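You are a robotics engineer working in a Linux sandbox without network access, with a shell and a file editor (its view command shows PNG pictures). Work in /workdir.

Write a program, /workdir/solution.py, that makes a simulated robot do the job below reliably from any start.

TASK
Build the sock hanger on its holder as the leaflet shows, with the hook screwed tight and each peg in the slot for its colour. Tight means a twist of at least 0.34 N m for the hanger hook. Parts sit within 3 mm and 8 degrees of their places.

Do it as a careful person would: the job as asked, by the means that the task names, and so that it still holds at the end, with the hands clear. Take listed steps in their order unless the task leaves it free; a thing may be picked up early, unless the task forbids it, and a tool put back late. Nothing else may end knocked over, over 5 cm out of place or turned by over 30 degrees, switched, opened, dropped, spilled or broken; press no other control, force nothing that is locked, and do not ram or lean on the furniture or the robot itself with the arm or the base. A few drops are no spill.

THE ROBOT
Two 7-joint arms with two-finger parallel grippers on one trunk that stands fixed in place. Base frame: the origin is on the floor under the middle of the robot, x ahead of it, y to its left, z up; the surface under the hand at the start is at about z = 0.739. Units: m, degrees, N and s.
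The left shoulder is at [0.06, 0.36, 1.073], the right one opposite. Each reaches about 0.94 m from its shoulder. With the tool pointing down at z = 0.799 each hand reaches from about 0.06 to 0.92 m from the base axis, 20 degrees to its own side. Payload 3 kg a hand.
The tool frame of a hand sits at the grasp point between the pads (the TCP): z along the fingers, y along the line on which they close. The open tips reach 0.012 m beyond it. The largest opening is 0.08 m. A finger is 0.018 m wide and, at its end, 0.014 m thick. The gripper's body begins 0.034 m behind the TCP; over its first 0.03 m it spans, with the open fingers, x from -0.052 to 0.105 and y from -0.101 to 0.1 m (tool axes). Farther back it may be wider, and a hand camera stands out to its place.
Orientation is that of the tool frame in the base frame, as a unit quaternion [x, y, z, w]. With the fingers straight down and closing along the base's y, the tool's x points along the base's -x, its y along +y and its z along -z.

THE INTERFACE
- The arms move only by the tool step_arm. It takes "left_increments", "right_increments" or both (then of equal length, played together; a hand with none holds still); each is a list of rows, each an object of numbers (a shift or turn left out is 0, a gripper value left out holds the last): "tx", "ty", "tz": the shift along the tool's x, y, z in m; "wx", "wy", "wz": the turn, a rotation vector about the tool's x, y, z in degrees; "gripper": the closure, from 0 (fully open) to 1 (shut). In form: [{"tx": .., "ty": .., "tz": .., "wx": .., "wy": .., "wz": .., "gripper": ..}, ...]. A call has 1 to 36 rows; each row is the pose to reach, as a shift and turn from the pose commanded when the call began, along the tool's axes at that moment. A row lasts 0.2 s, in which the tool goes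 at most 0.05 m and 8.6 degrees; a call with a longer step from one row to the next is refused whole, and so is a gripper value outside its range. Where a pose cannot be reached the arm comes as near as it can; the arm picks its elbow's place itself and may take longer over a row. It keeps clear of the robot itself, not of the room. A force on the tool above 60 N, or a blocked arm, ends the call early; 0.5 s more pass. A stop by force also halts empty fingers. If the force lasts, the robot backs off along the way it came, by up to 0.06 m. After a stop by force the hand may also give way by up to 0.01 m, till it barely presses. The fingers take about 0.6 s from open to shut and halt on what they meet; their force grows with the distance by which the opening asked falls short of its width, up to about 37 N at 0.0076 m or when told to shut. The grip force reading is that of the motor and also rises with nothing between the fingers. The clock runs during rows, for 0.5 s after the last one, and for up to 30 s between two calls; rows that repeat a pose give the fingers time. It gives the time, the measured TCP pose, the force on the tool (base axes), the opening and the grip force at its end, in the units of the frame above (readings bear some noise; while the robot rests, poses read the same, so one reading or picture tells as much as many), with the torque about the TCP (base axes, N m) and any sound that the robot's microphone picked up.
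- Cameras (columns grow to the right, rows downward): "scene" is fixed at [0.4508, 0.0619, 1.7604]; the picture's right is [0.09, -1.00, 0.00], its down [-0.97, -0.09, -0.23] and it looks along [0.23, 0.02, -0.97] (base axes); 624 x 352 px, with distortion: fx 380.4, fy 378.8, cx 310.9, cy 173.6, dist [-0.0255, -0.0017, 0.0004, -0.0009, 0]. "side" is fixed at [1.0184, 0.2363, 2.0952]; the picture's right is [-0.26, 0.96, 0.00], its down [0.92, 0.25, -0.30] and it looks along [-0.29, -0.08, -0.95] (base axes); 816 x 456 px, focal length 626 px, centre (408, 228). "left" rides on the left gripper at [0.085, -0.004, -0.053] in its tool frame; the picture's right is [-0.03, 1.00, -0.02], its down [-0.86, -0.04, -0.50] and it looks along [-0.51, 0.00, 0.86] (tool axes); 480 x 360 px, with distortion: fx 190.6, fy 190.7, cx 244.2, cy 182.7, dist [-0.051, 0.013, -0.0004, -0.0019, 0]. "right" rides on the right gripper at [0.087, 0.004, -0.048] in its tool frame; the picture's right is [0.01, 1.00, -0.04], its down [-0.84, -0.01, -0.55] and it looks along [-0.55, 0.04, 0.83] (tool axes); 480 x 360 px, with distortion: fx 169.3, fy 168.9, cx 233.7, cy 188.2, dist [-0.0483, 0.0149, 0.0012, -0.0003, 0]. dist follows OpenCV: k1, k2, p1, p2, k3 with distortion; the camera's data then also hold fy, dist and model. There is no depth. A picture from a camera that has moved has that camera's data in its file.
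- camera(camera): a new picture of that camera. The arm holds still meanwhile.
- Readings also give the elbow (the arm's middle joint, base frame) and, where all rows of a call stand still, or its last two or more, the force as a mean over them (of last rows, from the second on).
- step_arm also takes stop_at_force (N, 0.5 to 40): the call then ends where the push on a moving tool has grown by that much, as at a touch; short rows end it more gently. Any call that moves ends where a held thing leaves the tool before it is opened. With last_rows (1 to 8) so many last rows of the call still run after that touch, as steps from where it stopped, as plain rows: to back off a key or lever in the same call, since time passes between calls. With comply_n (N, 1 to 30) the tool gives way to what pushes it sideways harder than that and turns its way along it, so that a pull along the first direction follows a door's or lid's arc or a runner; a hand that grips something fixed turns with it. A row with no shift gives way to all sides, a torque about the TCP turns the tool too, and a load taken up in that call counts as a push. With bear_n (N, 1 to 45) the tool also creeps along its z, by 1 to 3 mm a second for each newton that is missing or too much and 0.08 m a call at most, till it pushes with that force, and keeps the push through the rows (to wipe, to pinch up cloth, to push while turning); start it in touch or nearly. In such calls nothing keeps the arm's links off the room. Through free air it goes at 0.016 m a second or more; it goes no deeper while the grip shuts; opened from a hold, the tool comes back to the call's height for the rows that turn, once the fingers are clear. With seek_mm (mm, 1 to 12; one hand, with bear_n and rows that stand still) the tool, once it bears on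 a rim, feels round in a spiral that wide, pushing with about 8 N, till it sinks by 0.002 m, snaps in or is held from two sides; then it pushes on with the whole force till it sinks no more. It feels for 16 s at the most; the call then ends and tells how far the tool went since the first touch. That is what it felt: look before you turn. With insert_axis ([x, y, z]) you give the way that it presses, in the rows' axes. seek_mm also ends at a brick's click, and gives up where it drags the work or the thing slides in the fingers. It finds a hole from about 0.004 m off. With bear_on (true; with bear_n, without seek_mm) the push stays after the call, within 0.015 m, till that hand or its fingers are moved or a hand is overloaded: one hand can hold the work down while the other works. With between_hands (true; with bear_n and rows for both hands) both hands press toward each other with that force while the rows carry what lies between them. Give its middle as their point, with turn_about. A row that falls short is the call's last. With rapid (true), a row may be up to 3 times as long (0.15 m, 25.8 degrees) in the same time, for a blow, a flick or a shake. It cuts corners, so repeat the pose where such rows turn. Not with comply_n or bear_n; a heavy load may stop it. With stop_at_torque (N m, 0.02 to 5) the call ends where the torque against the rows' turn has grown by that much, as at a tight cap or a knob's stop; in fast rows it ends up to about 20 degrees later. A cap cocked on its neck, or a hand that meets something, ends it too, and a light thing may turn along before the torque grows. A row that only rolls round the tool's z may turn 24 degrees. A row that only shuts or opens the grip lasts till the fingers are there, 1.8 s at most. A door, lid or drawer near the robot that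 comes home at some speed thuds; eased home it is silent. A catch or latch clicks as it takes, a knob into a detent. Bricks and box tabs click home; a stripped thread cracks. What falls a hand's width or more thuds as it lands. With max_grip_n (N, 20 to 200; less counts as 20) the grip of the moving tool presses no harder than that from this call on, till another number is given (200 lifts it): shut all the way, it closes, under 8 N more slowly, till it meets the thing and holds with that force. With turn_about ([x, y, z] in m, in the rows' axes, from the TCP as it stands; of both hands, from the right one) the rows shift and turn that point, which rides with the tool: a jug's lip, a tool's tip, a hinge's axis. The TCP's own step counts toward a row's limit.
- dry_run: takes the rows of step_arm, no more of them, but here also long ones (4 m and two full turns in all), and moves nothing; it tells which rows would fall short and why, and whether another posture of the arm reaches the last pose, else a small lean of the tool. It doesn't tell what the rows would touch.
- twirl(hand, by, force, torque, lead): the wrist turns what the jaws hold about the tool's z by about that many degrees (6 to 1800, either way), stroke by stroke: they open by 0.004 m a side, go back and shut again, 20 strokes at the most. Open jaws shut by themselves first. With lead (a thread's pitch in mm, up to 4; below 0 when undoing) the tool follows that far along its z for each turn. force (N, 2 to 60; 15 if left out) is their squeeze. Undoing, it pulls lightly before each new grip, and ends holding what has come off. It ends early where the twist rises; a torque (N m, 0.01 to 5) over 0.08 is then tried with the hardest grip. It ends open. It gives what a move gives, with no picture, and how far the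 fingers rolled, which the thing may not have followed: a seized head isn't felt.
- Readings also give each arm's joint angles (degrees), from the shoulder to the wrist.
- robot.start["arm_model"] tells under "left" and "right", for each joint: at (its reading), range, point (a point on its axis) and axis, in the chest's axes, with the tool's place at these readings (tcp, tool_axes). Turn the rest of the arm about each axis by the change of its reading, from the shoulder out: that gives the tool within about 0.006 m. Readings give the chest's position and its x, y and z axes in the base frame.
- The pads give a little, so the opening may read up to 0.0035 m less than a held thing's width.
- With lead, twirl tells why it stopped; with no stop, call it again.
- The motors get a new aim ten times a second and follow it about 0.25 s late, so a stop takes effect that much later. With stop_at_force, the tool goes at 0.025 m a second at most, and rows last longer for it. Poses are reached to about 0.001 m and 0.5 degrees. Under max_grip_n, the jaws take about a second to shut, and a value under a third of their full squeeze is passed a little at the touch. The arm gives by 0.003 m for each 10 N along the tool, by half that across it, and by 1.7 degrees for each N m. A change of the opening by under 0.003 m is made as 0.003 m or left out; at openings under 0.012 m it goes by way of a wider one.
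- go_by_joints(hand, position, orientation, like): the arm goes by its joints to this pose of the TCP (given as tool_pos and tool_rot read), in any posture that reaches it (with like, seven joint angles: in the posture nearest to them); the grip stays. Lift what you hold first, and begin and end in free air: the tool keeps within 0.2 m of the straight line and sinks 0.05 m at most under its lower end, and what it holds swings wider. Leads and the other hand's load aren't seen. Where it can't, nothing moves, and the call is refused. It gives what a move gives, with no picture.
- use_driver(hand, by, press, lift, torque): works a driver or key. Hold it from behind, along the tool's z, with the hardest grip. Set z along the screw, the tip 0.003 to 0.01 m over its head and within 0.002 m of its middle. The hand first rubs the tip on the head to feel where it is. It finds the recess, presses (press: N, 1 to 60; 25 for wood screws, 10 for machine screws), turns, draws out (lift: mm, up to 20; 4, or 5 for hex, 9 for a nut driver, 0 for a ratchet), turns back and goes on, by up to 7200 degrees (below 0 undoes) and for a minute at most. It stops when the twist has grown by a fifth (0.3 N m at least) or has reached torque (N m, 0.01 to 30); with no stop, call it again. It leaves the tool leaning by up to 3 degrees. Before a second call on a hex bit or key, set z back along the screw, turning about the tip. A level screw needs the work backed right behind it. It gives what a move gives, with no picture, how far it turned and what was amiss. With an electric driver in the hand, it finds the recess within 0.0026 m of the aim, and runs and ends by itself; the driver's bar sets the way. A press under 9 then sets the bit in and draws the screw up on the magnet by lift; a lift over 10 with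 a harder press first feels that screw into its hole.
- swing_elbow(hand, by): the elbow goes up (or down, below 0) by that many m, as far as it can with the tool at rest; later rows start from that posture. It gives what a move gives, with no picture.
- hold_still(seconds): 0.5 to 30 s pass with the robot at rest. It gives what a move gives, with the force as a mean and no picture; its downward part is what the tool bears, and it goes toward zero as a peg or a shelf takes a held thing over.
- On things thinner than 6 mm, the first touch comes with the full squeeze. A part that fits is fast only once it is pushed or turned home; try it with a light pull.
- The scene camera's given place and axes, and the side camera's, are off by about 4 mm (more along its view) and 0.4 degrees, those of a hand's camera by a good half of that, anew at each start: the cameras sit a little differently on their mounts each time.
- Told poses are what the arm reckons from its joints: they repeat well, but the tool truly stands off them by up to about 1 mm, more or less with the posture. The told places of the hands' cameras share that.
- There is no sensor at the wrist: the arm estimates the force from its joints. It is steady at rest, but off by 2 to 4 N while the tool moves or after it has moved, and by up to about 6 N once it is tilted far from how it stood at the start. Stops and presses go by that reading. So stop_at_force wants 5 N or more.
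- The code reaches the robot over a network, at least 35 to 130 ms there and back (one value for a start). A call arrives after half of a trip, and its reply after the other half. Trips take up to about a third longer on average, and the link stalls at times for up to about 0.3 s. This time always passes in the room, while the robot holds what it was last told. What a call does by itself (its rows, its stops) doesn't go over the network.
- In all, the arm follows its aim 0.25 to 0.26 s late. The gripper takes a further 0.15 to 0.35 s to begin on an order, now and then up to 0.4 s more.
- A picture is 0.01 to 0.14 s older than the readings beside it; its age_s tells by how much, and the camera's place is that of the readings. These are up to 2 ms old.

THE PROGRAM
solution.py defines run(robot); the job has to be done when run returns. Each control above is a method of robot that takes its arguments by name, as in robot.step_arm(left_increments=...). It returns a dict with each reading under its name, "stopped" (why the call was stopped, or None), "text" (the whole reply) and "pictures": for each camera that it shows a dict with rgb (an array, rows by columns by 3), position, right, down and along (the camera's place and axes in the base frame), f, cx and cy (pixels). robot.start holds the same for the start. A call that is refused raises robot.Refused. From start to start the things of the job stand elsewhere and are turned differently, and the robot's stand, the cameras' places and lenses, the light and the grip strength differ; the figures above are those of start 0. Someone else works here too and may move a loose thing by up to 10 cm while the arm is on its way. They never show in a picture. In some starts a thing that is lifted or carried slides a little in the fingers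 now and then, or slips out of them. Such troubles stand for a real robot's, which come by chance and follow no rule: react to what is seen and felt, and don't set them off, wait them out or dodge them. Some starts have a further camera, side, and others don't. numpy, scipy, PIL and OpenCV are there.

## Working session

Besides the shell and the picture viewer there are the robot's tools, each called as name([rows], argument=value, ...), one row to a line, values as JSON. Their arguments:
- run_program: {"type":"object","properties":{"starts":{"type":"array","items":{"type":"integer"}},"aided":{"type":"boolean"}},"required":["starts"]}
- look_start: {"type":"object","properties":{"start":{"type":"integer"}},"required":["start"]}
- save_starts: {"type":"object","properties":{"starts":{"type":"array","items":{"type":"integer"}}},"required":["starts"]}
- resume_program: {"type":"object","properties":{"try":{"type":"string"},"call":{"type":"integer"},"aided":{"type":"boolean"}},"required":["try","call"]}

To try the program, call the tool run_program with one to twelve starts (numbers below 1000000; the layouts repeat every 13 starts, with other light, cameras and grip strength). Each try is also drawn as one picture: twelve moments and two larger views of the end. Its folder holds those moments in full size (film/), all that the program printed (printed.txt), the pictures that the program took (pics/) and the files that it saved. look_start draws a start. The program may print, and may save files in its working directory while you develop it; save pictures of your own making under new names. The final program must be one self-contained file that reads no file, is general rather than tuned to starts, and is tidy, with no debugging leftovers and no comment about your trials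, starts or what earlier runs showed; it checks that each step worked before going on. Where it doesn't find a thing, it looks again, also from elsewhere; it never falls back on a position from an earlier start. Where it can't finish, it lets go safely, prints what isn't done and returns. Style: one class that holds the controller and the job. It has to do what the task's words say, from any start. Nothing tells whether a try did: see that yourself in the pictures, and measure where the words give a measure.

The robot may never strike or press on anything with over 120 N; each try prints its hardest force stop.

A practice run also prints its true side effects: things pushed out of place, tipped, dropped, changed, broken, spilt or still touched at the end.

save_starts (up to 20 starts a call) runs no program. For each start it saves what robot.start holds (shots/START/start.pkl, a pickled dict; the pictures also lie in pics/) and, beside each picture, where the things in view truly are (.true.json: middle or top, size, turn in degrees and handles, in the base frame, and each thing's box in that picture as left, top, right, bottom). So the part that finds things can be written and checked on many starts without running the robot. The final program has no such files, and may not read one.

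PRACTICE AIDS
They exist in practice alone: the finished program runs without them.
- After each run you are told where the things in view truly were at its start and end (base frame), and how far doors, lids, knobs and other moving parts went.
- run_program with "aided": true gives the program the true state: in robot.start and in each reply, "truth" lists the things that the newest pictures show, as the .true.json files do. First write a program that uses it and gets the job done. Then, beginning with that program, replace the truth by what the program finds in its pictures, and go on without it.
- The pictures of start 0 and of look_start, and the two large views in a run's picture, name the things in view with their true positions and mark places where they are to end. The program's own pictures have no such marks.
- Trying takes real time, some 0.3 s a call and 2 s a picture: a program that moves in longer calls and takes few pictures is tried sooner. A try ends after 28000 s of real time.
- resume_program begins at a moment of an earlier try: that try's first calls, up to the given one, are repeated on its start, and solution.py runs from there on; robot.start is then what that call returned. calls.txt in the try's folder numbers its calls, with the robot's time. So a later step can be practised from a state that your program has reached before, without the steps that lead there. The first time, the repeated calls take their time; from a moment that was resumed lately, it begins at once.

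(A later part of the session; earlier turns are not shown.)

```bash
cd /workdir && cat src/p1_geom.py src/p5_plan.py
```

```text
"""Builds the sock hanger on its holder: hub, four arms, hook and twelve pegs.

Poses are 4 x 4 matrices in the base frame, lengths are metres and angles degrees.
Every part has a small solid model. Its pose comes from fitting the model's edges to
pictures of the hand cameras; grips are chosen by reach and clearance.
"""
from functools import lru_cache
from itertools import permutations, product
from types import SimpleNamespace as Record

import cv2
import numpy as np
from scipy import ndimage
from scipy.optimize import linear_sum_assignment
from scipy.spatial.transform import Rotation

HANDS = ("left", "right")
SIDES = {"left": 1, "right": -1}
X, Y, Z = np.eye(3)
MM = 0.001
FULL_OPENING = 0.08
PIXEL_OFFSET = 0.5
TABLE_HEIGHT = 0.739
TABLE_SIDES = np.array(list(product((-0.07, 0.2), (-0.57, 0.57), [0])))
AREA = np.array([[0.40, -0.70], [1.20, 0.76]])

SHOULDER = np.array([0.06, 0.36, 1.073])
UPPER_ARM, FOREARM, WRIST_OFFSET, WRIST_BACK = 0.3266, 0.3928, 0.088, 0.207
ROLL_MIDDLE, ROLL_RANGE = -45.0, 164.0

# Boxes round the gripper's body, its camera and the wrist, in mm in the tool frame.
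HAND_FRONT = [((-19, -101, -50), (19, 101, -34)), ((-52, -28, -80), (-19, 28, -35)),
              ((62, -24, -80), (108, 24, -33))]
HAND_BACK = [((-26, -102, -75), (26, 102, -55)), ((-32, -104, -106), (32, 104, -75)),
             ((30, -24, -110), (108, 24, -80)), ((-52, -52, -250), (52, 52, -106))]
MARGIN_COSTS = {1: np.inf, 3: 6.0, 6: 2.0, 12: 0.7}
REGRIP_COST = 6.0
ROUGH_COST = 45.0
DRAG_HEIGHT = 10 * MM

GIVE_PER_NEWTON = 0.45 * MM
PUSH_FIT_LENGTH = 27 * MM
SOCKET_PLAY = 2.85
THREAD_LEAD = 1.7 * MM
TIGHT_TWIST = 0.5
CAMERA_IN_TOOL = np.array([0.085, 0.0, -0.05])
PARKED = np.array([0.55, 0.66, 1.06])
OVERVIEW = (("right", 0.62, -0.25), ("right", 0.60, 0.0), ("left", 0.62, 0.42), ("left", 0.62, 0.2), ("left", 0.60, 0.0))

# Sizes of the kit in mm; one common scale factor is measured at every start.
SIZE = Record(
    socket=41.63, socket_hole=27.79, socket_top=62.5, socket_depth=15.0,
    strip_width=28.37, strip_top=6.8,
    post_in=139.0, post_out=154.17, post_width=28.33, post_top=67.1,
    hub=51.63, hub_bottom=11.5, hub_top=29.45, spigot=26.8, stud=10.8, stud_top=53.0,
    hub_corner=4.34, hub_hole=10.1, hub_hole_at=17.12,
    arm_length=140.94, arm_width=21.07, arm_bottom=13.4, arm_top=22.55, foot=11.5,
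    tenon=9.64, tenon_at=-64.73, arm_seat=17.15,
    slot_length=16.67, slot_width=10.81, slot_first=-22.82, slot_pitch=32.37,
    rack_length=148.7, rack_width=91.7, rack_top=78.5, rack_board=7.0,
    rack_pitch=43.75, rack_row=45.8,
    head=19.3, head_height=10.6, neck=10.0, neck_width=15.2, neck_thickness=9.6,
    legs=15.5, legs_width=13.3, legs_thickness=8.4, jaws=56.0, jaws_width=9.0, peg_length=72.0, peg_tip=6.2,
    flange=50.8, flange_top=4.4, boss=28.9, boss_top=21.5,
    wire=7.2, ring=18.75, ring_at=54.5, ring_from=-33.7, stem_top=29.4,
    sheet_width=405.0, sheet_height=330.0, sheet_lean=30.0,
)
MIDDLE = {"hub": (0, 0, 19), "arm": (0, 0, 16), "hook": (0, 0, 16), "peg": (0, 0, -18)}
SYMMETRY = {"hub": 4, "arm": 1, "hook": 1, "peg": 2, "holder": 4, "rack": 2}
SPINE = {"hub": [(0, 0, 6), (0, 0, 26), (0, 0, 46)], "arm": [(x, 0, 18) for x in range(-63, 64, 21)],
         "hook": [(0, 0, 14), (18, 0, 54), (0, 0, 73), (-18, 0, 54)], "peg": [(0, 0, z) for z in range(6, -70, -18)]}
PLAN_VIEW = MM * np.array([0, -150, 62])
PEG_TINTS = {"red": (0.7, -0.3, -0.4), "yellow": (0.4, 0.25, -0.65), "blue": (-0.4, 0.03, 0.37)}


# ---------------------------------------------------------------------------- geometry

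def unit(v):
    v = np.asarray(v, float)
    return v / np.maximum(np.linalg.norm(v, axis=-1, keepdims=True), 1e-12)


def shift(v):
    pose = np.eye(4)
    pose[:3, 3] = v
    return pose


def turn(axis, degrees=1.0):
    pose = np.eye(4)
    pose[:3, :3] = cv2.Rodrigues(np.radians(np.asarray(axis, float) * degrees))[0]
    return pose


def inverse(pose):
    result = np.eye(4)
    result[:3, :3] = pose[:3, :3].T
    result[:3, 3] = -pose[:3, 3] @ pose[:3, :3]
    return result


def apply(pose, points):
    return np.asarray(points, float) @ pose[:3, :3].T + pose[:3, 3]


def rotation_of(pose):
    """The rotation vector of a pose, in degrees."""
    return Rotation.from_matrix(pose[:3, :3]).as_rotvec(degrees=True)


def gap(a, b):
    """The distance and the angle between two poses."""
    cosine = (np.sum(a[:3, :3] * b[:3, :3]) - 1) / 2
    return np.linalg.norm(a[:3, 3] - b[:3, 3]), np.degrees(np.arccos(np.clip(cosine, -1, 1)))


def blend(a, b, share):
    step = inverse(a) @ b
    return a @ shift(share * step[:3, 3]) @ turn(rotation_of(step), share)


def angle_between(a, b):
    return np.degrees(np.arccos(np.clip(unit(a) @ unit(b), -1, 1)))


def heading(v):
    return np.degrees(np.arctan2(v[1], v[0]))


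def wrapped(degrees, period=360.0):
    return (degrees + period / 2) % period - period / 2


def levelled(pose):
    return shift(pose[:3, 3]) @ turn(Z, heading(pose[:3, 0]))


def pointing_down(position, yaw=0.0, pitch=0.0):
    """A tool pose; at yaw 0 its camera is on the robot's side, pitch points it ahead."""
    return shift(position) @ turn(Z, yaw) @ turn(Y, 180 - pitch)


# ----------------------------------------------------------------- reach and clearance

def posture(hand, tools):
    """Roughly how an arm with its elbow up stands for each of the tool poses."""
    axes, shoulder = tools[..., :3, :3], SHOULDER * (1, SIDES[hand], 1)
    flange = tools[..., :3, 3] - WRIST_BACK * axes[..., 2]
    home = unit((shoulder - flange) * (1, 1, 0))
    offset = unit(np.einsum("...i,...ij->...j", home, axes) * (1, 1, 0))
    wrist = flange + WRIST_OFFSET * np.einsum("...ij,...j->...i", axes, offset)
    stretch = np.linalg.norm(shoulder - wrist, axis=-1)
    corner = np.arccos(np.clip((FOREARM ** 2 + stretch ** 2 - UPPER_ARM ** 2) / (2 * FOREARM * stretch), -1, 1))
    rise = np.arcsin((shoulder - wrist)[..., 2] / stretch)
    slope = np.arctan2(-axes[..., 2, 2], -(home * axes[..., 2]).sum(-1))
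    roll = SIDES[hand] * np.degrees(np.arctan2(offset[..., 1], offset[..., 0]))
    return Record(shoulder=shoulder, wrist=wrist, stretch=stretch, roll=wrapped(roll - ROLL_MIDDLE),
                  bend=np.degrees(slope - corner - rise) - 12,
                  sideways=np.degrees(np.arcsin(np.abs(np.cross(home, axes[..., 2])[..., 2]).clip(0, 1))))


def strain(hand, tools):
    """How awkward tool poses are for an arm; infinite where it can't take them."""
    arm = posture(hand, tools)
    lean = np.degrees(np.arccos(-tools[..., 2, 2].clip(-1, 1)))
    roll_left = ROLL_RANGE - np.abs(arm.roll) - 0.4 * arm.sideways
    cost = lean / 15 + 4 * ramp(arm.stretch, 0.685, 0.717) + ramp(roll_left, 90, 0) + 2 * ramp(arm.bend, 5, -30)
    return np.where((arm.stretch < 0.717) & (roll_left > 8) & (arm.bend > -30), cost, np.inf)


def route(hand, start, end, step=0.04, turn_step=8.0):
    """Tool poses from start to end along a line, turning the way round that the wrist can."""
    lean = angle_between(start[:3, 2], end[:3, 2])
    axis = unit(np.cross(Z, end[:3, 2] @ start[:3, :3]))
    twist = heading((inverse(start @ turn(axis, lean)) @ end)[:3, 0])
    expected = SIDES[hand] * (posture(hand, start).roll - posture(hand, end).roll)
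    twist = expected + wrapped(twist - expected)
    way = end[:3, 3] - start[:3, 3]
    count = int(max(np.linalg.norm(way) / step, np.hypot(lean, twist) / turn_step)) + 1
    return [shift(t * way) @ start @ turn(axis, t * lean) @ turn(Z, t * twist)
            for t in np.arange(1, count + 1) / count]


def rows_for(origin, poses):
    """The rows for step_arm; their rotation vectors run on beyond half a turn."""
    rows, last = [], np.zeros(3)
    for pose in poses:
        step = inverse(origin) @ pose
        vector = rotation_of(step)
        last = min((vector, vector - 360 * unit(vector)), key=lambda v: np.linalg.norm(v - last))
        rows.append(dict(zip(("tx", "ty", "tz", "wx", "wy", "wz"), np.r_[step[:3, 3], last].tolist())))
    return rows


def surface_points(boxes, spacing):
    points = []
    for low, high in boxes:
        steps = [np.linspace(a, b, int((b - a) / spacing) + 2) for a, b in zip(low, high)]
        grid = np.array(list(product(*steps)))
        points.append(grid[((grid == low) | (grid == high)).any(1)])
    return np.vstack(points)


@lru_cache(maxsize=None)
def hand_points():
    """Points on a shut hand in its tool frame, how they move as it opens, and the room to keep under them."""
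    fingers = surface_points(finger_boxes(0.01 * MM), 7 * MM)
    body = np.vstack([surface_points(MM * np.array(HAND_FRONT), 10 * MM),
                      surface_points(MM * np.array(HAND_BACK), 25 * MM)])
    points, counts = np.vstack([fingers, body]), (len(fingers), len(body))
    return points, np.sign(points[:, 1]) * np.repeat((0.5, 0), counts), MM * np.repeat((0.5, 5), counts)


@lru_cache(maxsize=None)
def part_points(kind):
    shape = model(kind)
    return np.vstack([shape.corners, shape.points[::3]])


def cells_of(points):
    return (points[..., :2] - AREA[0]) / MM


def relief(parts, table, scale):
    """Height maps of the table with the parts on it, which are widened by each of the margins."""
    heights = np.full(np.int32(cells_of(AREA[1])), table, np.float32)
    pieces = [piece for part in parts for piece in np.split(
        apply(part.pose, scale * model(part.kind).corners), model(part.kind).piece_ends)]
    for piece in sorted(pieces, key=lambda piece: piece[:, 2].max()):
        hull = cv2.convexHull(np.int32(16 * cells_of(piece)[:, ::-1]))
        cv2.fillConvexPoly(heights, hull, piece[:, 2].max(), shift=4)
    maps = []
    for more in np.diff([0, *MARGIN_COSTS]):
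        heights = cv2.dilate(heights, cv2.getStructuringElement(cv2.MORPH_ELLIPSE, (2 * int(more) + 1,) * 2))
        maps.append(heights)
    return np.array(maps)


def depth_in(heights, points):
    """How far points lie under a height map, or under each of several."""
    cells = np.int32(cells_of(points) + 0.5).clip(0, np.array(heights.shape[-2:]) - 1)
    return heights[..., cells[..., 0], cells[..., 1]] - points[..., 2]


def placed(poses, points):
    return points @ poses[:, :3, :3].transpose(0, 2, 1) + poses[:, None, :3, 3]


def lift_needed(hand, tools, openings, heights):
    """How far each tool pose has to go up for hand and forearm to clear a height map."""
    points, spread, room = hand_points()
    points = placed(tools, points) + spread[:, None] * np.reshape(openings, (-1, 1, 1)) * tools[:, None, :3, 1]
    arm = posture(hand, tools)
    disc = 0.035 * np.array(list(product(range(-2, 3), range(-2, 3), [-2])))
    forearm = [(arm.wrist + back * unit(arm.shoulder - arm.wrist))[:, None] + disc for back in (0.0, 0.13)]
    return np.maximum((depth_in(heights, points) + room).max(-1), depth_in(heights, np.hstack(forearm)).max(-1))


def pose_costs(hand, tools, openings, maps):
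    """The strain of tool poses plus a price for little room; infinite where they can't be taken."""
    costs, openings = np.full(len(tools), np.inf), np.broadcast_to(openings, len(tools))
    level = (np.abs(tools[:, 2, 1]) < 0.38) & (tools[:, 2, 2] < -0.2)
    costs[level] = np.maximum(strain(hand, tools[level]), strain(hand, shift(0.08 * Z) @ tools[level]))
    possible = np.flatnonzero(np.isfinite(costs))
    for first in range(0, len(possible), 40):
        some = possible[first:first + 40]
        touching = lift_needed(hand, tools[some], openings[some], maps) > 0
        costs[some] += np.where(touching.T, list(MARGIN_COSTS.values()), 0).max(1)
    return costs + 10 * np.abs(tools[:, 2, 1])


def way_free(part, scale, roofs, walls, centre):
    """The shift, away from the centre if it can be, that brings a part out from under other things, or None."""
    points = apply(part.pose, scale * part_points(part.kind)) + DRAG_HEIGHT * Z
    outward = heading(points.mean(0) - centre)
    for length, angle in sorted(product(range(0, 150, 10), range(-120, 121, 15)), key=lambda way: way[0] + abs(way[1]) / 2):
        way = length * MM * turn(Z, outward + angle)[:3, 0]
        if depth_in(roofs, points + way).max() < 0:
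            blocked = [np.sum(depth_in(walls, points + share * way) > 0) for share in np.linspace(0, 1, 20)]
            if max(blocked) == blocked[0]:
                return way + 4 * MM * unit(way)
    return None


# -------------------------------------------------------------------------------- grips

def faces_of(kind):
    """The sides from which a part can be taken, in mm.

    Each has a frame (z outward, y along the closing line), its height in that frame, the part's width,
    the slack of the open fingers, the places along x and the depths for the pads, and the tool's pitches.
    """
    s, wide = SIZE, range(-60, 61, 15)
    if kind == "hub":
        half = (s.hub_top - s.hub_bottom) / 2
        return [(turn(Z, yaw) @ shift((s.hub_top - half) * Z) @ turn(Y, side), s.hub / 2 if side % 180 else half,
                 s.hub, 16, (0,) if side % 180 else (0, -14, 14), (14, 8), wide)
                for yaw, side in product(range(0, 360, 90), repeat=2) if yaw < 180]
    if kind == "arm":
        across = s.arm_top - s.arm_bottom, s.arm_width
        return [(shift((s.arm_top - across[0] / 2) * Z - 20 * X) @ turn(X, 90 * side), across[side % 2] / 2,
                 across[1 - side % 2], 15, (-15, 20, 55) if side else range(-15, 76, 15), (13, 7.5),
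                 wide if side else range(-60, 61, 10)) for side in range(4)]
    if kind == "hook":
        ring = shift(s.ring_at * Z)
        return ([(ring @ turn(Y, angle), s.ring, s.wire, 19, (0,), (13,), (-30, 0, 30)) for angle in range(-105, 121, 15)]
                + [(ring @ turn(Z, yaw) @ turn(Y, 90), s.wire / 2, 2 * s.ring + s.wire, 16, (0,), (13, 10, 8),
                    range(-40, 41, 5)) for yaw in (90, 270)])
    heads = [shift(s.head_height / 2 * Z) @ turn(Z, yaw) for yaw in range(0, 360, 15)]
    return ([(head, s.head_height / 2, s.head - 1, 9, (0,), (9.3,), range(-40, 41, 10)) for head in heads[:12]]
            + [(head @ turn(Y, 90), s.head / 2, s.head - 1, 12, (0,), (16.5,), range(-60, 61, 5)) for head in heads])


def grip_set(poses, widths, openings, prices):
    return Record(poses=np.array(poses), widths=np.array(widths), openings=np.array(openings), prices=np.array(prices))


@lru_cache(maxsize=None)
def firm_grips(kind, scale):
    """The grips in which a part lies flat between the pads: tool poses in its frame, widths, openings and prices."""
    options, points = [], scale * part_points(kind)
    for frame, top, width, slack, places, depths, pitches in faces_of(kind):
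        boxes = np.vstack([finger_boxes(MM * (scale * width + 3)), grown(MM * np.array(HAND_FRONT + HAND_BACK), 3 * MM)])
        for x, depth, yaw, pitch in product(places, depths, (0, 180), pitches):
            grip = scaled(frame, scale * MM) @ dipped(pointing_down(MM * (scale * (x * X + top * Z) - depth * Z), yaw, pitch))
            local = apply(inverse(grip), points)[:, None]
            if not ((local > boxes[:, 0]) & (local < boxes[:, 1])).all(-1).any():
                options.append((grip, scale * MM * width, MM * (scale * width + slack), abs(x) / 20 + (depth < depths[0])))
    return grip_set(*zip(*options))


def rough_grips(part, scale):
    """Grips that only get some of a part between the fingers, enough to bring it to a free spot; no width is known."""
    options, lowest = [], lowest_of(part, scale)
    heights = relief([part], lowest - 0.1, scale)[1]
    leans = np.array([dipped(pointing_down(0 * Z, yaw, pitch) @ turn(X, roll))
                      for yaw, pitch, roll in product(range(0, 360, 15), range(-60, 61, 15), (0, -15, 15))])
    for point, opening in product(apply(part.pose, scale * MM * np.array(SPINE[part.kind])), (0.024, 0.044, 0.076)):
        tools = shift([*point[:2], max(point[2] - 7 * MM, lowest + MM)]) @ leans
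        fingers = placed(tools, surface_points(finger_boxes(opening), 7 * MM))
        options += [(inverse(part.pose) @ tool, np.nan, opening, 50 * opening + 30 * gap(tool, part.pose)[0])
                    for tool in tools[depth_in(heights, fingers).max(1) < 0]]
    return grip_set(*zip(*options))


def dipped(tool):
    """The pose in which the lowest corner of the pads is as high as the given tool point."""
    return shift(MM * (np.abs(tool[2, :3]) @ (9, 20, 12)) * Z) @ tool


def ways_in(kind):
    """The poses, in the frame of its place, in which a part may be let go; a peg may stand proud at first."""
    count = 12 if kind == "hook" else SYMMETRY[kind]
    heights = (0, 13 * MM) if kind == "peg" else (0,)
    return [shift(height * Z) @ turn(Z, 360 * n / count) for height in heights for n in range(count)]


def free_spots(part, maps, ground, centre, scale):
    """Poses on free spots of the table round the centre in which a part can be put down on its way."""
    room = cv2.distanceTransform(ground & (maps[0] < centre[2] + MM), cv2.DIST_L2, 3)
    spots = level_grid(centre[2], 0.01).reshape(-1, 3)
    merits = depth_in(room, spots * (1, 1, 0)).clip(0, 100) - 120 * np.linalg.norm(spots - centre, axis=1)
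    poses, points, resting = [], scale * part_points(part.kind), ways_to_rest(part, scale)
    for hand in HANDS * 3:
        in_reach = np.linalg.norm((spots - SHOULDER * (1, SIDES[hand], 1))[:, :2], axis=1) < 0.73
        best = spots[np.where(in_reach, merits, -np.inf).argmax()]
        poses += [shift(best) @ turn(Z, yaw) @ pose for yaw, pose in product(range(0, 360, 30), resting)]
        merits[np.linalg.norm(spots - best, axis=1) < 0.1] = -np.inf
    return [pose for pose in poses if depth_in(room, apply(pose, points) * (1, 1, 0)).min() > 15]


def ways_to_rest(part, scale):
    """Poses over the origin in which to put a part down: tilted as it is, upright, and on the way to upright."""
    as_it_is = shift(-middle_of(part, scale) * (1, 1, 0) - lowest_of(part, scale) * Z) @ part.pose
    if part.kind == "peg" or is_upright(part):
        return [as_it_is]
    return [as_it_is] + [scaled(pose, scale) for pose in rests(part.kind)
                         if pose[2, 2] > 0.7 or part.kind != "hook" and abs(pose[2, 0]) > 0.999]


def ways_down(kind, pose, scale):
    """The poses, in the frame of a pose on the table, from which a part settles into it when let go."""
    rim = scale * MM * SIZE.flange / 2 * X
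    yaws = range(0, 360, 90) if kind == "hook" and pose[2, 2] > 0.999 else ()
    return [np.eye(4)] + [turn(Z, yaw) @ shift(rim) @ turn(Y, 30) @ shift(-rim) @ turn(Z, -yaw) for yaw in yaws]


def lowest_of(part, scale):
    return apply(part.pose, scale * model(part.kind).corners)[:, 2].min()


def holding_costs(poses, grips, maps):
    """Costs by pose of the part, hand and grip."""
    return np.reshape([[pose_costs(hand, pose @ grips.poses, grips.openings, maps) + grips.prices / 2 for hand in HANDS]
                       for pose in poses], (-1, len(HANDS), len(grips.poses)))


def ending_costs(ends, grips, maps):
    """Holding costs for pairs of a place and a way in."""
    costs = holding_costs([pose_of(place) @ way for place, way in ends], grips, maps)
    return costs + np.reshape([REGRIP_COST / 2 * (way[2, 3] > 0) for _, way in ends], (-1, 1, 1))


def fitting_costs(kind, ends, grips):
    """The hook is screwed with a grip along its axis and a long first stroke; pegs are best pushed in from above."""
    slant = np.degrees(np.arccos(-grips.poses[:, 2, 2].clip(-1, 1)))
    if kind != "hook":
        return 3 * REGRIP_COST * (kind == "peg") * (np.linalg.norm(grips.poses[:, :2, 3], axis=1) > MM)
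    tools = np.reshape([pose_of(place) @ way for place, way in ends], (-1, 1, 4, 4)) @ grips.poses
    costs = np.stack([np.abs(SIDES[hand] * posture(hand, tools).roll - 90) / 40 for hand in HANDS], 1)
    return np.where((slant < 1) & (np.abs(grips.poses[:, 0, 3]) < MM), costs, np.inf)


def new_place(local, on=None, depth=0.0, part=None, **names):
    """Where a part goes: it sinks in by depth, at the pose local of the part that fills the place it is on."""
    return Record(local=local, on=on, depth=depth, part=part, **names)


def pose_of(place):
    if place.on is None:
        return place.local
    return (pose_of(place.on) if place.on.part is None else place.on.part.pose) @ place.local


def stand_in(seat):
    return new_part(seat.kind, pose_of(seat))


def onward_costs(goal_costs, stops, stop_costs):
    """For each stop, what the cheapest chain of moves from there to a goal costs."""
    first = {}
    taking = stop_costs[[first.setdefault(id(place), number) for number, (place, _) in enumerate(stops)]]
    onward = np.full(len(stops), np.inf)
    for _ in range(4):
        ends = np.vstack([goal_costs, stop_costs + onward[:, None, None]])
        onward = (taking + ends.min(0)).min((1, 2)) + REGRIP_COST
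    return onward


def cheapest_move(part, grips, ends, costs, rival=Record(cost=np.inf)):
    """The move with the least of the costs by end, hand and grip, unless the rival is as cheap."""
    if costs.min(initial=np.inf) >= rival.cost:
        return rival
    end, hand, grip = np.unravel_index(costs.argmin(), costs.shape)
    return Record(cost=costs.min(), part=part, hand=HANDS[hand], grip=grips.poses[grip], width=grips.widths[grip],
                  opening=grips.openings[grip], rough=np.isnan(grips.widths[grip]), place=ends[end][0], way=ends[end][1])
```

```bash
cd /workdir && cat dev/debug.py dev/drop.py dev/st dev/lg; ls runs | tail -20
```

```text
# ======== DEV ONLY ========
import pickle, time, copy, traceback
np.set_printoptions(precision=4, suppress=True, linewidth=200)
_log = open("log.txt", "w"); _depth = [0]; _B = [None]; _n = [0]
def L(*a):
    print("  " * _depth[0] + " ".join(str(x) for x in a), file=_log, flush=True)
def ps(p):
    return "(%.1f %.1f %.1f|y%.1f t%.1f)" % (*(p[:3, 3] * 1000), heading(p[:3, 0]), min(angle_between(p[:3, 2], Z), 999))
def brief(x):
    if isinstance(x, np.ndarray): return ps(x) if x.shape == (4, 4) else (str(x) if x.size < 7 else "arr")
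    if isinstance(x, Record):
        if hasattr(x, "rgb"): return "view%s" % getattr(x, "n", "")
        if hasattr(x, "name"): return x.name
        if hasattr(x, "depth"): return "station"
        if hasattr(x, "grip"): return "move[%.1f %s %s grip%s end%s final=%s]" % (x.cost, x.hand, brief(x.part), ps(x.grip), ps(pose_of(x.place) @ x.way), getattr(x.place, "name", "station"))
        if hasattr(x, "kind"): return "%s/%s%s" % (x.kind, getattr(x, "colour", ""), ps(x.pose))
        return str({k: brief(v) for k, v in vars(x).items()})
    if isinstance(x, (list, tuple)): return "[" + ",".join(brief(y) for y in x) + "]" if len(x) < 7 and not (len(x) > 2 and hasattr(x[0], "kind")) else "[%d]" % len(x)
    if isinstance(x, float): return "%.4g" % x
    return str(x)
def wrap(name):
    f = getattr(HangerBuilder, name)
    def g(self, *a, **k):
        L(name, *[brief(x) for x in a], *["%s=%s" % (x, brief(y)) for x, y in k.items()]); _depth[0] += 1; t = time.process_time()
        try: r = f(self, *a, **k)
        finally: _depth[0] -= 1
        t = time.process_time() - t
        if r is not None or t > 2: L("=" + name, brief(r), "cpu%.1f" % t if t > 2 else "")
        return r
    setattr(HangerBuilder, name, g)
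QUIET = set("__init__ tool opening play go rise others surroundings path_to arrived look plan hover with_pegs stations refit park grip holding free_parts built twist is_parked relax follow shows_colour taking_costs hemmed_in_by way_out rack_slots work build".split())
for _name, _f in list(vars(HangerBuilder).items()):
    if callable(_f) and _name not in QUIET: wrap(_name)
_look = HangerBuilder.look
def look(self, hand):
    v = _look(self, hand); v.n = _n[0]; _n[0] += 1
    pickle.dump(dict(view=v, parts=self.parts, scale=self.scale, table=self.table, truth=self.robot.truth, state={k: x for k, x in vars(self).items() if k not in ("robot", "reading")}), open("v%03d.pkl" % v.n, "wb"))
    L("PIC", v.n, hand); return v
HangerBuilder.look = look
_fit = fit
def fit(body, views, scale, freedom, *a, **k):
    import sys
    p0 = body[0].pose.copy(); r = _fit(body, views, scale, freedom, *a, **k)
    _shares.append((r.share, r.count))
    if k.get("calibrate") and "self" in sys._getframe(1).f_locals:
        L("fit", body[0].kind, len(body), "share %.2f n%d" % (r.share, r.count), "d", (1000 * (body[0].pose - p0)[:3, 3]).round(1), rotation_of(body[0].pose @ inverse(p0)).round(1), ps(body[0].pose), true_of(body[0]))
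        if k.get("calibrate"): L("scale %.4f" % r.scale, [((m[:3, 3] * 1000).round(1), rotation_of(m).round(2)) for m in _B[0].mounts.values()])
    return r
_shares = []
def said(name, part, p0):
    L(name, part.kind, "%.2f n%d /%d" % (*max(_shares), len(_shares)), "d", (1000 * (part.pose - p0)[:3, 3]).round(1), rotation_of(part.pose @ inverse(p0)).round(1), ps(part.pose), true_of(part))
_refit = HangerBuilder.refit
def refit(self, body, *a, **k):
    p0 = body[0].pose.copy(); _shares.clear(); r = _refit(self, body, *a, **k); said("refit", body[0], p0); return r
HangerBuilder.refit = refit
_mh = measure_held
def measure_held(part, view, *a, **k):
    _shares.clear(); r = _mh(part, view, *a, **k); said("held", new_part(part.kind, view.tool @ r), part.pose); return r
def true_of(part):
    T = [x for x in _B[0].robot.truth or [] if part.kind in x["name"]]
    if not T: return ""
    c = _B[0].scale * model(part.kind).corners; c = apply(part.pose, (c.min(0) + c.max(0)) / 2)
    x = min(T, key=lambda x: np.linalg.norm(x["centre"] - c))
    return "TRUE d%s y%s t%s" % ((1000 * (x["centre"] - c)).round(1), x.get("yaw"), x.get("tilt"))
class Proxy:
    def __init__(s, r): s.r = r; s.start = r.start; s.Refused = r.Refused; s.truth = None; s.n = 0
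    def __getattr__(s, name):
        def f(**k):
            d = getattr(s.r, name)(**k); s.n += 1
            if name == "camera": s.truth = d.get("truth"); return d
            if name == "dry_run": L("#%d dry" % s.n, d["text"][:150]); return d
            hs = [h for h in HANDS if h + "_increments" in k or k.get("hand") == h]
            for h in hs:
                rows = k.get(h + "_increments", [{}]); o = {a: b for a, b in k.items() if "increments" not in a}
                L("#%d %s %s %dr" % (s.n, name if name != "step_arm" else "", h[0], len(rows)), "g%.0f" % (80 - 80 * rows[-1]["gripper"]) if "gripper" in rows[-1] else "", o or "",
                  (1000 * np.array(d[h + "_tool_pos"])).round(1), "F", d[h + "_ft_force"], "Tz", d[h + "_wrist_torque"][2], "w%.1f/%.0f" % (1000 * d[h + "_grip_width"], d[h + "_gripper_force"]),
                  "q", np.int32(d[h + "_joint angles"]), "t%.0f" % d["time_s"], ("STOP " + d["stopped"]) if d["stopped"] else "",
                  {a: b for a, b in d.items() if a not in s.start and "mean force" not in a and a != "truth" and "joints allow" not in a} or "")
            return d
        return f
def run(robot):
    b = _B[0] = HangerBuilder(Proxy(robot))
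    try: b.work()
    except Exception: L(traceback.format_exc()); print(traceback.format_exc()[-200:])
def restore(self, run, n):
    d = pickle.load(open("/workdir/runs/%s/v%03d.pkl" % (run, n), "rb"))
    if "state" in d:
        self.__dict__.update(d["state"])
        for p in self.parts:
            if not hasattr(p, "carrier"): p.carrier = p.rack
        return
    v = d["view"]; self.parts, self.scale, self.table = d["parts"], d["scale"], d["table"]
    self.mounts[v.hand][:] = v.mount; self.balances[v.hand][:] = v.balance; self.holder = self.parts[0]

# forced drops
_play = HangerBuilder.play; _pick = HangerBuilder.lift_out
_D = Record(rng=None, left=None, done=set())
def lift_out(self, move):
    if _D.rng is None: _D.rng = np.random.default_rng(int(1e6 * self.table) + SEED)
    _D.left = None
    if id(move.part) not in _D.done and _D.rng.random() < DROP.get(move.part.kind, 0):
        _D.left = int(_D.rng.integers(2, 16))
    _D.done.add(id(move.part))
    _pick(self, move)
def play(self, hand, poses, opening=None, **options):
    if self.load and _D.left is not None and not options:
        if len(poses) < _D.left:
            _D.left = max(1, _D.left - len(poses) - 2)
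        else:
            k = _D.left; _D.left = None; some = poses[:k + 3]; rows = rows_for(self.aims[hand], some)
            g = float(np.clip(1 - (self.opening(hand) + 0.014) / 0.08, 0, 1))
            for r in rows[max(k - 2, 0):]: r["gripper"] = g
            self.reading = self.robot.step_arm(**{hand + "_increments": rows}); self.aims[hand] = some[-1]
            L("DROP", self.load.part.kind, self.load.part.colour)
            _play(self, hand, [self.aims[hand]], 0.0)
            return False
    return _play(self, hand, poses, opening, **options)
HangerBuilder.play = play; HangerBuilder.lift_out = lift_out
#!/usr/bin/env python
"""st RUN... : one line story per run"""
import sys,re
for run in sys.argv[1:]:
    out=[]; pic=0
    for n,l in enumerate(open('/workdir/runs/%s/log.txt'%run.split('/')[-1])):
        l=l.strip()
        if l.startswith('PIC'): pic=l.split()[1]
        m=re.match(r'=next_move move\[([\d.]+) (\w)\w+ (\w+)/(\w+)\(.*?t([\d.]+)\).*final=(.*?)\]',l)
        if m: out.append('%s%s%.0f%s%s'%(m[3][:2],m[2].upper(),float(m[1]),'t%.0f'%float(m[5]) if float(m[5])>3 else '','>' if m[6]=='station' else ''))
        elif l.startswith('DROP'): out.append('DROP')
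        elif 'left the tool' in l: out.append('SLIP')
        elif l.startswith('search'): out.append('S@%s'%pic)
        elif l.startswith('=search False'): out.append('LOST')
        elif re.match(r'=(pick|deliver|insert|sits|confirm|screw|square_up|travel) False',l): out.append('!%s:%d'%(l[1:4],n+1))
        elif re.match(r'(swing|push_home|feel_in|put_aside)',l): out.append(l[:4])
        elif 'Error' in l: out.append(l[:100])
    print(run[-8:],' '.join(out))
#!/bin/bash
# lg RUN FROM_PATTERN NLINES [WIDTH]
sed -n "/$2/,\$p" runs/$1/log.txt | sed 's/{"[a-z]* joints allow[^}]*}//; s/  */ /g; s/stop_at_force/saf/; s/ q \[[^]]*\]//; s/stopped in row \([0-9]*\) ([a-z]* hand): the force on the tool changed.*/r\1 force/' | grep -v "=travel True\|^ *travel\|=look_at\|^ *plan \|^ *confirm \|=confirm True\|^ *aim \|^ *let_go\|^ *insert \|^ *shows_colour\|=shows_colour T\|=reach_for T\|carry_out\|^ *pick \|^ *next_move\|=pick T\|^ *reach_for\|^ *press \|^ *sits " | cut -c1-${4:-150} | head -${3:-60}
018_start0
018_start1
018_start2
018_start3
018_start4
018_start5
019_start14
019_start15
019_start19
019_start21
019_start22
019_start23
020_start1
020_start10
020_start2
020_start3
020_start5
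020_start7
020_start8
020_start9
```

```bash
cd /workdir && dev/st 020_start1 020_start2 020_start3 020_start5 020_start7 020_start8 020_start9 020_start10; echo; dev/st 019_start14 019_start15 019_start19 019_start21 019_start22 019_start23; grep -n "above 60\|STOP.*60\|blocked" runs/020_*/log.txt | cut -c1-330
```

```text
0_start1 huR0 arL7 arL1 arL0 feel hoL50t91> S@26 arL5 DROP !tra:382 !del:383 S@32 arR28t179> arL13t90> !con:475 S@39 !tra:493
0_start2 huL44> DROP !tra:117 !del:118 S@14
0_start3 huL2 DROP !del:114 S@14 huL2 arL1 arL1 arL6 DROP !tra:325 !del:326 S@29 arL8 arL1 hoL27t94> DROP !tra:509 !del:510 S@44 hoL0 peL3 DROP !del:842 S@58 peL3 peL2 peR2 peR1 peR6 push !sit:1167 S@81 push !sit:1244 peR2 peL1 peR0 push peL4 peR3 peL3 peR1 swin swin swin
0_start5 huL1 DROP !tra:116 !del:117 S@14 huR1 arL4 DROP !tra:235 !del:236 S@23 arL4t4 !con:290 S@29 arL72t43> S@35 arL72t41> S@41 arL21t90> arL4 DROP !tra:507 !del:508 S@48 arL0 arL29t89> arL26t89> arL30t88> arL26t88> arL30t88> arL26t88> arL30t89> arL26t89> arL30t89> arL26t89> arR12t90 !con:744 S@67 arL36t90> arL36> !con:819 S@79 arL10 !tra:880 !del:881 put_ arL22t91> arR9t90 !con:950 S@87 arL2 !con:1000 S@93 !tra:1030 arL2 put_
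0_start7 hoL57t94> DROP !tra:117 !del:118 S@14 huL0 DROP SLIP !tra:211 !del:212 S@25 huL17t132> huL7t90 arL0 arL0 !con:402 S@38 arL21t180> arL8t90 !con:491 S@45 !tra:570 !tra:576 !tra:582 !tra:591 LOST arL0 !con:707 S@82 arL0 !con:755 S@88 arL0 DROP !del:817 S@94 arL0 arL3 DROP !tra:932 !del:933 S@103 arL2 S@111
0_start8 huL3 DROP !tra:117 !del:118 S@14 huL3 arL3 arL3 arL2 arL0 DROP !tra:376 !del:377 S@32 arL0 hoL17t92> hoL0 peR3 DROP !del:675 S@49 peR3 peL2 peL2 DROP !del:838 S@61 LOST peL1 DROP !tra:973 !del:974 S@80 peL28t90> peL19t90> !ins:1085 !ins:1098 !ins:1111 !del:1113 put_ !ins:1128 !ins:1141 !ins:1154 !del:1156 !ins:1169 !ins:1182 !ins:1195 !del:1197 S@96 peL1 S@104
0_start9 arR35> S@14 arR44> S@23 huL7 arR6 arR4 DROP !tra:378 !del:379 S@35 arR2 arL1 arR1 hoL15t94> DROP !tra:617 !del:618 S@53 hoR16t108> hoR0 !con:707 S@60 hoR0 peR2 !tra:965 !pic:966 peR2 peR2 peR1 peR1 !con:1123 S@82 peR1 peR5 peR4 !con:1251 S@91 peR4 peR1 DROP !del:1343 S@97 peR1 peR0 peR3 peR0 peR0 DROP !tra:1614 !del:1615 S@116 peR0 peR0 swin
_start10 arL34> DROP !tra:116 !del:117 S@14 arL46> !pic:178 arL46> !con:189 S@21 arL44> !pic:247 arL44> !con:259 S@28 arL42> S@34 arL58t88> S@40 huL1 DROP !tra:469 !del:470 S@46 huL1 arL20t90> arR7t90 arR8t90 !sit:689 S@63 arR6 arL3 !sit:869 S@80 arL40t6> S@86 arL4 arL3t35 arL0 feel hoR14t94> DROP !tra:1157 !del:1158 S@101 hoL78t104> S@107 hoL23t107> hoR16t107> hoR16t108> hoR0 peL5 peR2 peR2 peR1 peR7 DROP !tra:1749 !del:1750 S@135 peR7 push peR1 peR1 peR0 peR6 peR1 peR0 peR0 swin swin swin

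_start14 huR0 feel arL7 arL3 arL1 hoL46t93> !pic:300 hoL47t94> !con:311 S@27 hoL73t107> !pic:343 hoL73t107> !pic:362 hoL73t107> !pic:381 hoL73t107> !pic:400 hoL73t107> !pic:420 hoL73t108> !pic:440 hoL74t107> !pic:459 hoL74t107> !pic:479 hoL74t108> !pic:498 hoL74t107> !pic:517 hoL74t107> !pic:536 hoL74t107> !pic:556 hoL74t107> !pic:576 hoL75t106> !pic:595 hoL75t107> !con:606 S@44 hoL73t107> !pic:639 hoL73t106> !pic:658 hoL73t106> !pic:678 hoL73t106> !pic:697 raise RuntimeError(f"no {seats[0].colour} {seats[0].kind} could be brought to its seat") RuntimeError: no white arm could be brought to its seat
_start15 huL43> S@14 huL0 feel arL3 arL1 arL0 arL0 hoL21t94> !ins:419 !ins:434 !ins:449 !del:451 put_ hoL14t94> !con:494 S@40 hoL69t94> !pic:526 hoL69t93> !con:537 S@44 hoL69t107> !pic:569 hoL69t107> !pic:588 hoL69t107> !pic:607 hoL69t108> !pic:626 hoL69t107> !ins:658 !ins:671 !ins:684 !del:686 put_ !ins:700 !ins:713 !ins:726 !del:728 S@51 hoL69t105> !pic:765 hoL69t104> !con:776 S@55 hoL69t107> !pic:808 raise RuntimeError(f"no {seats[0].colour} {seats[0].kind} could be brought to its seat") RuntimeError: no teal hook could be brought to its seat
_start19 arL11> huL3 arL3 arL1 arL1 arL0 hoL14t94> !ins:401 !ins:415 !ins:429 !del:431 put_ !ins:446 !ins:460 !ins:474 !del:476 S@38 hoL0 swin swin swin swin swin
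_start21 huL3 arL3 arL3 arL2 arL0 hoL24t93> hoL45t94> !pic:357 hoL24t95> !con:368 S@31 hoL70t108> S@34 hoL69t108> !pic:449 hoL69t107> !pic:468 hoL69t108> !pic:487 hoL69t108> !con:498 S@40 hoL69t108> !pic:530 hoL69t106> !pic:549 hoL69t106> !pic:568 hoL69t106> S@46 raise RuntimeError(f"no {seats[0].colour} {seats[0].kind} could be brought to its seat") RuntimeError: no teal hook could be brought to its seat
_start22 arR30> !pic:107 arR31> !pic:126 arR31> !pic:145 arR32> !pic:165 arR32> !pic:184 arR32> !pic:203 arR32> !pic:222 arR32> !pic:241 arR32> !pic:261 arR32> !pic:280 arR32> !pic:299 arR31> !pic:318 raise RuntimeError(f"no {seats[0].colour} {seats[0].kind} could be brought to its seat") RuntimeError: no teal hub could be brought to its seat
_start23 arL31> !pic:108 arL31> !pic:127 arL32> !con:138 S@16 arL32> !pic:173 arL32> !pic:192 arL32> !pic:211 arL32> !con:222 S@22 arL32> !pic:257 arL32> !pic:276 arL32> !con:287 S@27 arL32> !pic:322 arL32> !con:333 S@31 raise RuntimeError(f"no {seats[0].colour} {seats[0].kind} could be brought to its seat") RuntimeError: no teal hub could be brought to its seat
runs/020_start5/log.txt:344:      #120  l 1r g0  [748.6 113.2 766.8] F [0.6, -0.4, -0.6] Tz -0.05 w28.9/0 q [ 22  56  -3  77   5  46 -42] t269 STOP stopped in row 1 (left hand): the force on the tool passed its limit at 60 N (the readings are from after the stop); the commanded pose is now the measured one {'stops so far': '1, t
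runs/020_start5/log.txt:428:          #147  l 6r  {'stop_at_force': 7.166666666666667} [701.6 224.2 767.9] F [0.1, -0.5, 0.8] Tz 0.09 w20.3/45 q [ 14  44  -2 100   3  34 -35] t326 STOP stopped in row 6 (left hand): the force on the tool changed by as much as was asked; the commanded pose now lies on the row's line, as far along 
runs/020_start5/log.txt:582:          #198  l 6r  {'stop_at_force': 7.166666666666667} [701.2  45.4 833. ] F [-0.2, -1.1, 0.6] Tz 0.06 w19.8/45 q [ 21  46   6  85  -6  49 -17] t434 STOP stopped in row 6 (left hand): the force on the tool changed by as much as was asked; the commanded pose now lies on the row's line, as far along
runs/020_start5/log.txt:725:          #230  l 6r  {'stop_at_force': 7.166666666666667} [639.5  -3.6 851.8] F [-2.4, -4.6, 0.8] Tz 0.41 w8.6/45 q [ 70  49 -30 100 -75  53 -38] t520 STOP stopped in row 4 (left hand): the force on the tool changed by as much as was asked; the commanded pose now lies on the row's line, as far along 
runs/020_start5/log.txt:894:            #284  l 6r  {'stop_at_force': 7.166666666666667} [750.9 219.  766.8] F [0.0, -1.6, 0.2] Tz -0.08 w19.8/45 q [ 144  -86 -106   80  -83   74  -69] t647 STOP stopped in row 6 (left hand): the force on the tool changed by as much as was asked; the commanded pose now lies on the row's line, as 
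runs/020_start5/log.txt:931:          #296  l 6r  {'stop_at_force': 7.166666666666667} [678.1 271.3 849.5] F [1.7, -1.9, 3.9] Tz -0.09 w8.6/45 q [ 114  -84 -111  104   -1   50 -106] t672 STOP stopped in row 5 (left hand): the force on the tool changed by as much as was asked; the commanded pose now lies on the row's line, as far
runs/020_start5/log.txt:1073:        #342  l 6r  {'stop_at_force': 7.166666666666667} [720.5 172.7 768.6] F [1.1, -1.3, 1.0] Tz 0.09 w19.8/45 q [ 144  -86 -106   84  -74   71  -75] t792 STOP stopped in row 6 (left hand): the force on the tool changed by as much as was asked; the commanded pose now lies on the row's line, as far 
```

```bash
cd /workdir && cat > dev/ln <<'EOF'
#!/bin/bash
# ln RUN FROM TO [WIDTH]
sed -n "$2,$3p" runs/$1/log.txt | sed 's/{"[a-z]* joints allow[^}]*}//; s/  */ /g; s/stop_at_force/saf/; s/stopped in row \([0-9]*\) ([a-z]* hand): the force on the tool changed.*/r\1 force/' | grep -v "=travel True\|=look_at\|^ *plan \|^ *confirm \|=confirm True\|^ *aim \|^ *let_go\|^ *insert \|^ *shows_colour\|=shows_colour T\|=reach_for T\|carry_out\|^ *pick \|^ *next_move\|=pick T\|^ *reach_for\|^ *press \|^ *sits \|^ *deliver\|^ *lift_out" | cut -c1-${4:-170}
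EOF
chmod +x dev/ln; dev/ln 020_start1 410 530 260; cat runs/020_start1/printed.txt
```

```text
 #138 l 14r g80 [662.4 241.7 828.4] F [-0.2, 0.5, 1.2] Tz -0.04 w80.0/0 q [ -6 33 17 112 -15 36 21] t266 
 PIC 36 left
 look_at [0.658 0.242 0.7399] 0.16 110
 travel left (658.0 247.0 828.5|y-90.0 t180.0) 0.08
 #140 l 12r g80 [658. 247.2 828.3] F [-1.1, 2.2, 0.3] Tz -0.06 w80.0/0 q [ 9 30 1 114 0 34 100] t270 
 PIC 37 left
 take_note arm/white(600.2 229.1 770.2|y12.6 t179.2) view37
 =search True cpu5.4
 =next_move move[28.5 right arm/white(600.2 229.1 770.2|y12.6 t179.2) grip(-35.9 -0.0 6.4|y0.0 t45.0) end(625.8 231.8 806.1|y30.0 t90.0) final=station] cpu2.1
 travel right (565.2 221.4 823.7|y11.8 t134.8) 0.08
 #142 l 13r [ 549.9 659.9 1060.8] F [0.0, 0.7, 1.6] Tz -0.14 w80.0/0 q [-26 5 -5 113 0 61 -32] t280 
 #143 r 20r g80 [560.6 45.6 895.6] F [-2.4, -1.5, 0.4] Tz 0.03 w79.5/0 q [ 17 26 20 117 -84 20 -43] t285 
 #144 r 7r g80 [564.2 222.2 827. ] F [-2.3, -2.3, 3.0] Tz 0.13 w79.5/0 q [ 35 51 19 87 -93 34 -70] t287 
 PIC 38 right
 refit arm 0.73 n160 /10 d [-1. 0.3 -0. ] [-0.3 0.1 0. ] (599.2 229.4 770.2|y12.6 t179.4) TRUE d[ 0.8 0.5 -14.7] y13.0 t0
 #146 r 1r g37 [564.5 222.1 826.1] F [-2.8, -1.5, 3.4] Tz 0.1 w36.6/0 q [ 35 51 19 86 -93 34 -70] t289 
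 #147 r 2r [563.2 221.8 804.4] F [-3.5, -1.6, 1.2] Tz 0.12 w36.6/0 q [ 36 54 18 85 -94 34 -69] t290 
 #148 r 9r {'saf': 9} [564.3 221.6 764.2] F [-3.5, -2.2, 4.2] Tz 0.2 w36.6/0 q [ 37 59 16 81 -97 33 -66] t292 
 #149 r 1r g0 [563.7 221.7 764.4] F [-3.2, -2.9, 2.9] Tz 0.17 w20.6/40 q [ 37 59 16 82 -97 33 -66] t293 
 #150 r 3r [563.8 221.4 788.9] F [-1.5, -1.2, 0.7] Tz 0.0 w20.6/41 q [ 37 55 17 84 -95 34 -68] t295 
 travel right (631.3 235.0 872.0|y-150.0 t135.0)
 #151 r 20r [615.5 232.1 881.9] F [-4.0, -2.1, 1.2] Tz -0.02 w20.6/41 q [ 29 52 21 80 -85 23 42] t299 
 #152 r 7r [632. 235.2 873. ] F [-3.1, -1.4, 2.4] Tz -0.08 w20.6/41 q [ 28 56 22 76 -84 20 78] t301 
 =aim (631.3 235.0 842.0|y-150.0 t135.0) 
 #153 r 6r {'saf': 7} [630.9 235.5 846.6] F [-1.9, -2.7, 2.8] Tz 0.23 w20.6/41 q [ 29 59 20 74 -87 19 81] t303 
 #154 r 6r {'saf': 7.166666666666667} [631.2 235.4 841.4] F [-3.3, -2.3, 1.4] Tz 0.09 w20.6/41 q [ 30 59 19 73 -88 19 82] t305 STOP r6 force
 =press -0.0005979 
 =insert True 
 =deliver True 
 #155 r 1r g37 [631.2 235.4 841.3] F [-3.5, -2.3, 1.1] Tz 0.09 w36.6/0 q [ 30 59 19 73 -88 19 82] t306 
 #156 r 4r [631.5 234.6 886. ] F [-2.5, -1.2, 0.1] Tz -0.03 w36.6/0 q [ 28 54 21 77 -83 20 78] t308 
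 =next_move move[12.6 left arm/white(625.8 231.8 806.1|y30.0 t90.0) grip(-20.5 0.0 25.1|y-0.0 t140.0) end(640.0 240.0 733.9|y-150.0 t0.0) final=station] cpu2.7
 travel left (647.5 244.3 886.6|y30.0 t130.0) 0.08
 #157 r 20r [ 568.5 -466.4 1024.9] F [0.4, 0.0, 1.6] Tz -0.06 w36.6/0 q [-111 27 101 132 -28 48 0] t315 
 #158 r 5r [ 551. -661.1 1058.8] F [0.7, 0.0, -0.6] Tz 0.02 w36.6/0 q [-105 26 82 112 -29 67 -11] t317 
 #159 l 20r g80 [648.5 244.4 909.4] F [-1.1, -0.5, 0.2] Tz 0.15 w80.0/0 q [ -15 50 26 73 9 99 -142] t322 
 #160 l 2r g80 [647.6 244.2 886.6] F [-2.5, -0.9, 1.5] Tz 0.28 w80.0/0 q [ -15 52 26 74 8 97 -143] t323 
 PIC 39 left
 refit arm 0.79 n118 /10 d [ 2. 0.2 -0.5] [ 0.1 -0.6 1.8] (627.8 232.0 805.6|y11.8 t89.4) TRUE d[11.4 6.9 -0.8] y30.0 t90
 =confirm False 
 search arm/white(627.8 232.0 805.6|y11.8 t89.4)
 look_at [0.6278 0.232 0.7339] 0.3 -70
 travel left (605.6 293.1 943.7|y110.0 t180.0) 0.08
 #162 l 12r g80 [605.6 292.9 944.4] F [0.1, 2.8, 0.7] Tz -0.02 w80.0/0 q [ -3 10 10 126 -3 44 -60] t326 
 PIC 40 left
 look_at [0.6278 0.232 0.7339] 0.3 70
 travel left (605.6 170.9 943.7|y-110.0 t180.0) 0.08
 #164 l 18r g80 [606.7 171.3 943.1] F [-0.1, 0.6, 0.2] Tz 0.07 w80.0/0 q [ 17 14 1 119 0 46 89] t331 
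 PIC 41 left
 look_at [0.646 0.242 0.7399] 0.16 -110
 travel left (644.3 237.3 828.5|y70.0 t180.0) 0.08
 #166 l 20r g80 [647.9 226.1 884.4] F [5.6, 0.3, 36.0] Tz -0.1 w80.0/0 q [ -6 24 20 118 -16 35 -62] t336 
 #167 l 5r g80 [651. 229.2 881.7] F [0.3, 1.9, -0.8] Tz 0.04 w80.0/0 q [ -8 24 21 118 -16 35 -68] t337 STOP stopped in row 2 (left hand): the force on the tool passed its limit at 76 N (the readings are from after the stop); the commanded pose is now the measu
 =travel False 
 PIC 42 left
 look_at [0.646 0.242 0.7399] 0.16 0
 travel left (651.0 242.0 828.5|y180.0 t180.0) 0.08
 #169 l 12r g80 [650.4 240.8 829.5] F [-0.7, 0.6, 2.3] Tz 0.1 w80.0/0 q [ 7 30 3 115 -3 35 13] t340 {'stops so far': '1, the hardest at 76 N'}
 PIC 43 left
 look_at [0.646 0.242 0.7399] 0.16 110
 travel left (646.0 247.0 828.5|y-90.0 t180.0) 0.08
 #171 l 12r g80 [645.9 247. 828.8] F [0.4, 0.6, 2.1] Tz 0.0 w80.0/0 q [ 24 30 -13 116 12 35 93] t343 {'stops so far': '1, the hardest at 76 N'}
 PIC 44 left
 take_note arm/white(596.3 260.7 720.0|y-164.0 t0.0) view44
 =search True cpu5.2
 =pick None cpu5.5
 =next_move None cpu3.6
#173 l 13r [ 550.4 660.3 1059.7] F [1.1, 1.2, -0.6] Tz 0.18 w80.0/0 q [ -9 5 -22 113 2 61 -33] t355 {'stops so far': '1, the hardest at 76 N'}
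The hanger isn't finished: no white arm could be brought to its seat. Parts not in place: arm 1, hook, yellow peg of arm 1, yellow peg of arm 2, yellow peg of arm 3, yellow peg of arm 4, blue peg of arm 1, blue peg of arm 2, blue peg of arm 3, blue peg of arm 4, red peg of arm 1, red peg of arm 2, red peg of arm 3, red peg of arm 4.
```

```bash
cd /workdir/dev && rm -f ../tmp/a.png && OMP_NUM_THREADS=1 python sv.py 020_start1 1 39 40 42 44 && cat sv.py
```

```text
"""sv.py RUN zoom n n n ... : saved views with the believed parts drawn (suffix r: raw)"""
from lib import *
ims=[]
for a in sys.argv[3:]:
    d=load(sys.argv[1],int(a.rstrip('r')))
    ims.append(label(overlay(d.view,[] if a.endswith('r') else d.parts,d.scale,float(sys.argv[2]),crop=False),a))
sheet(ims)
```

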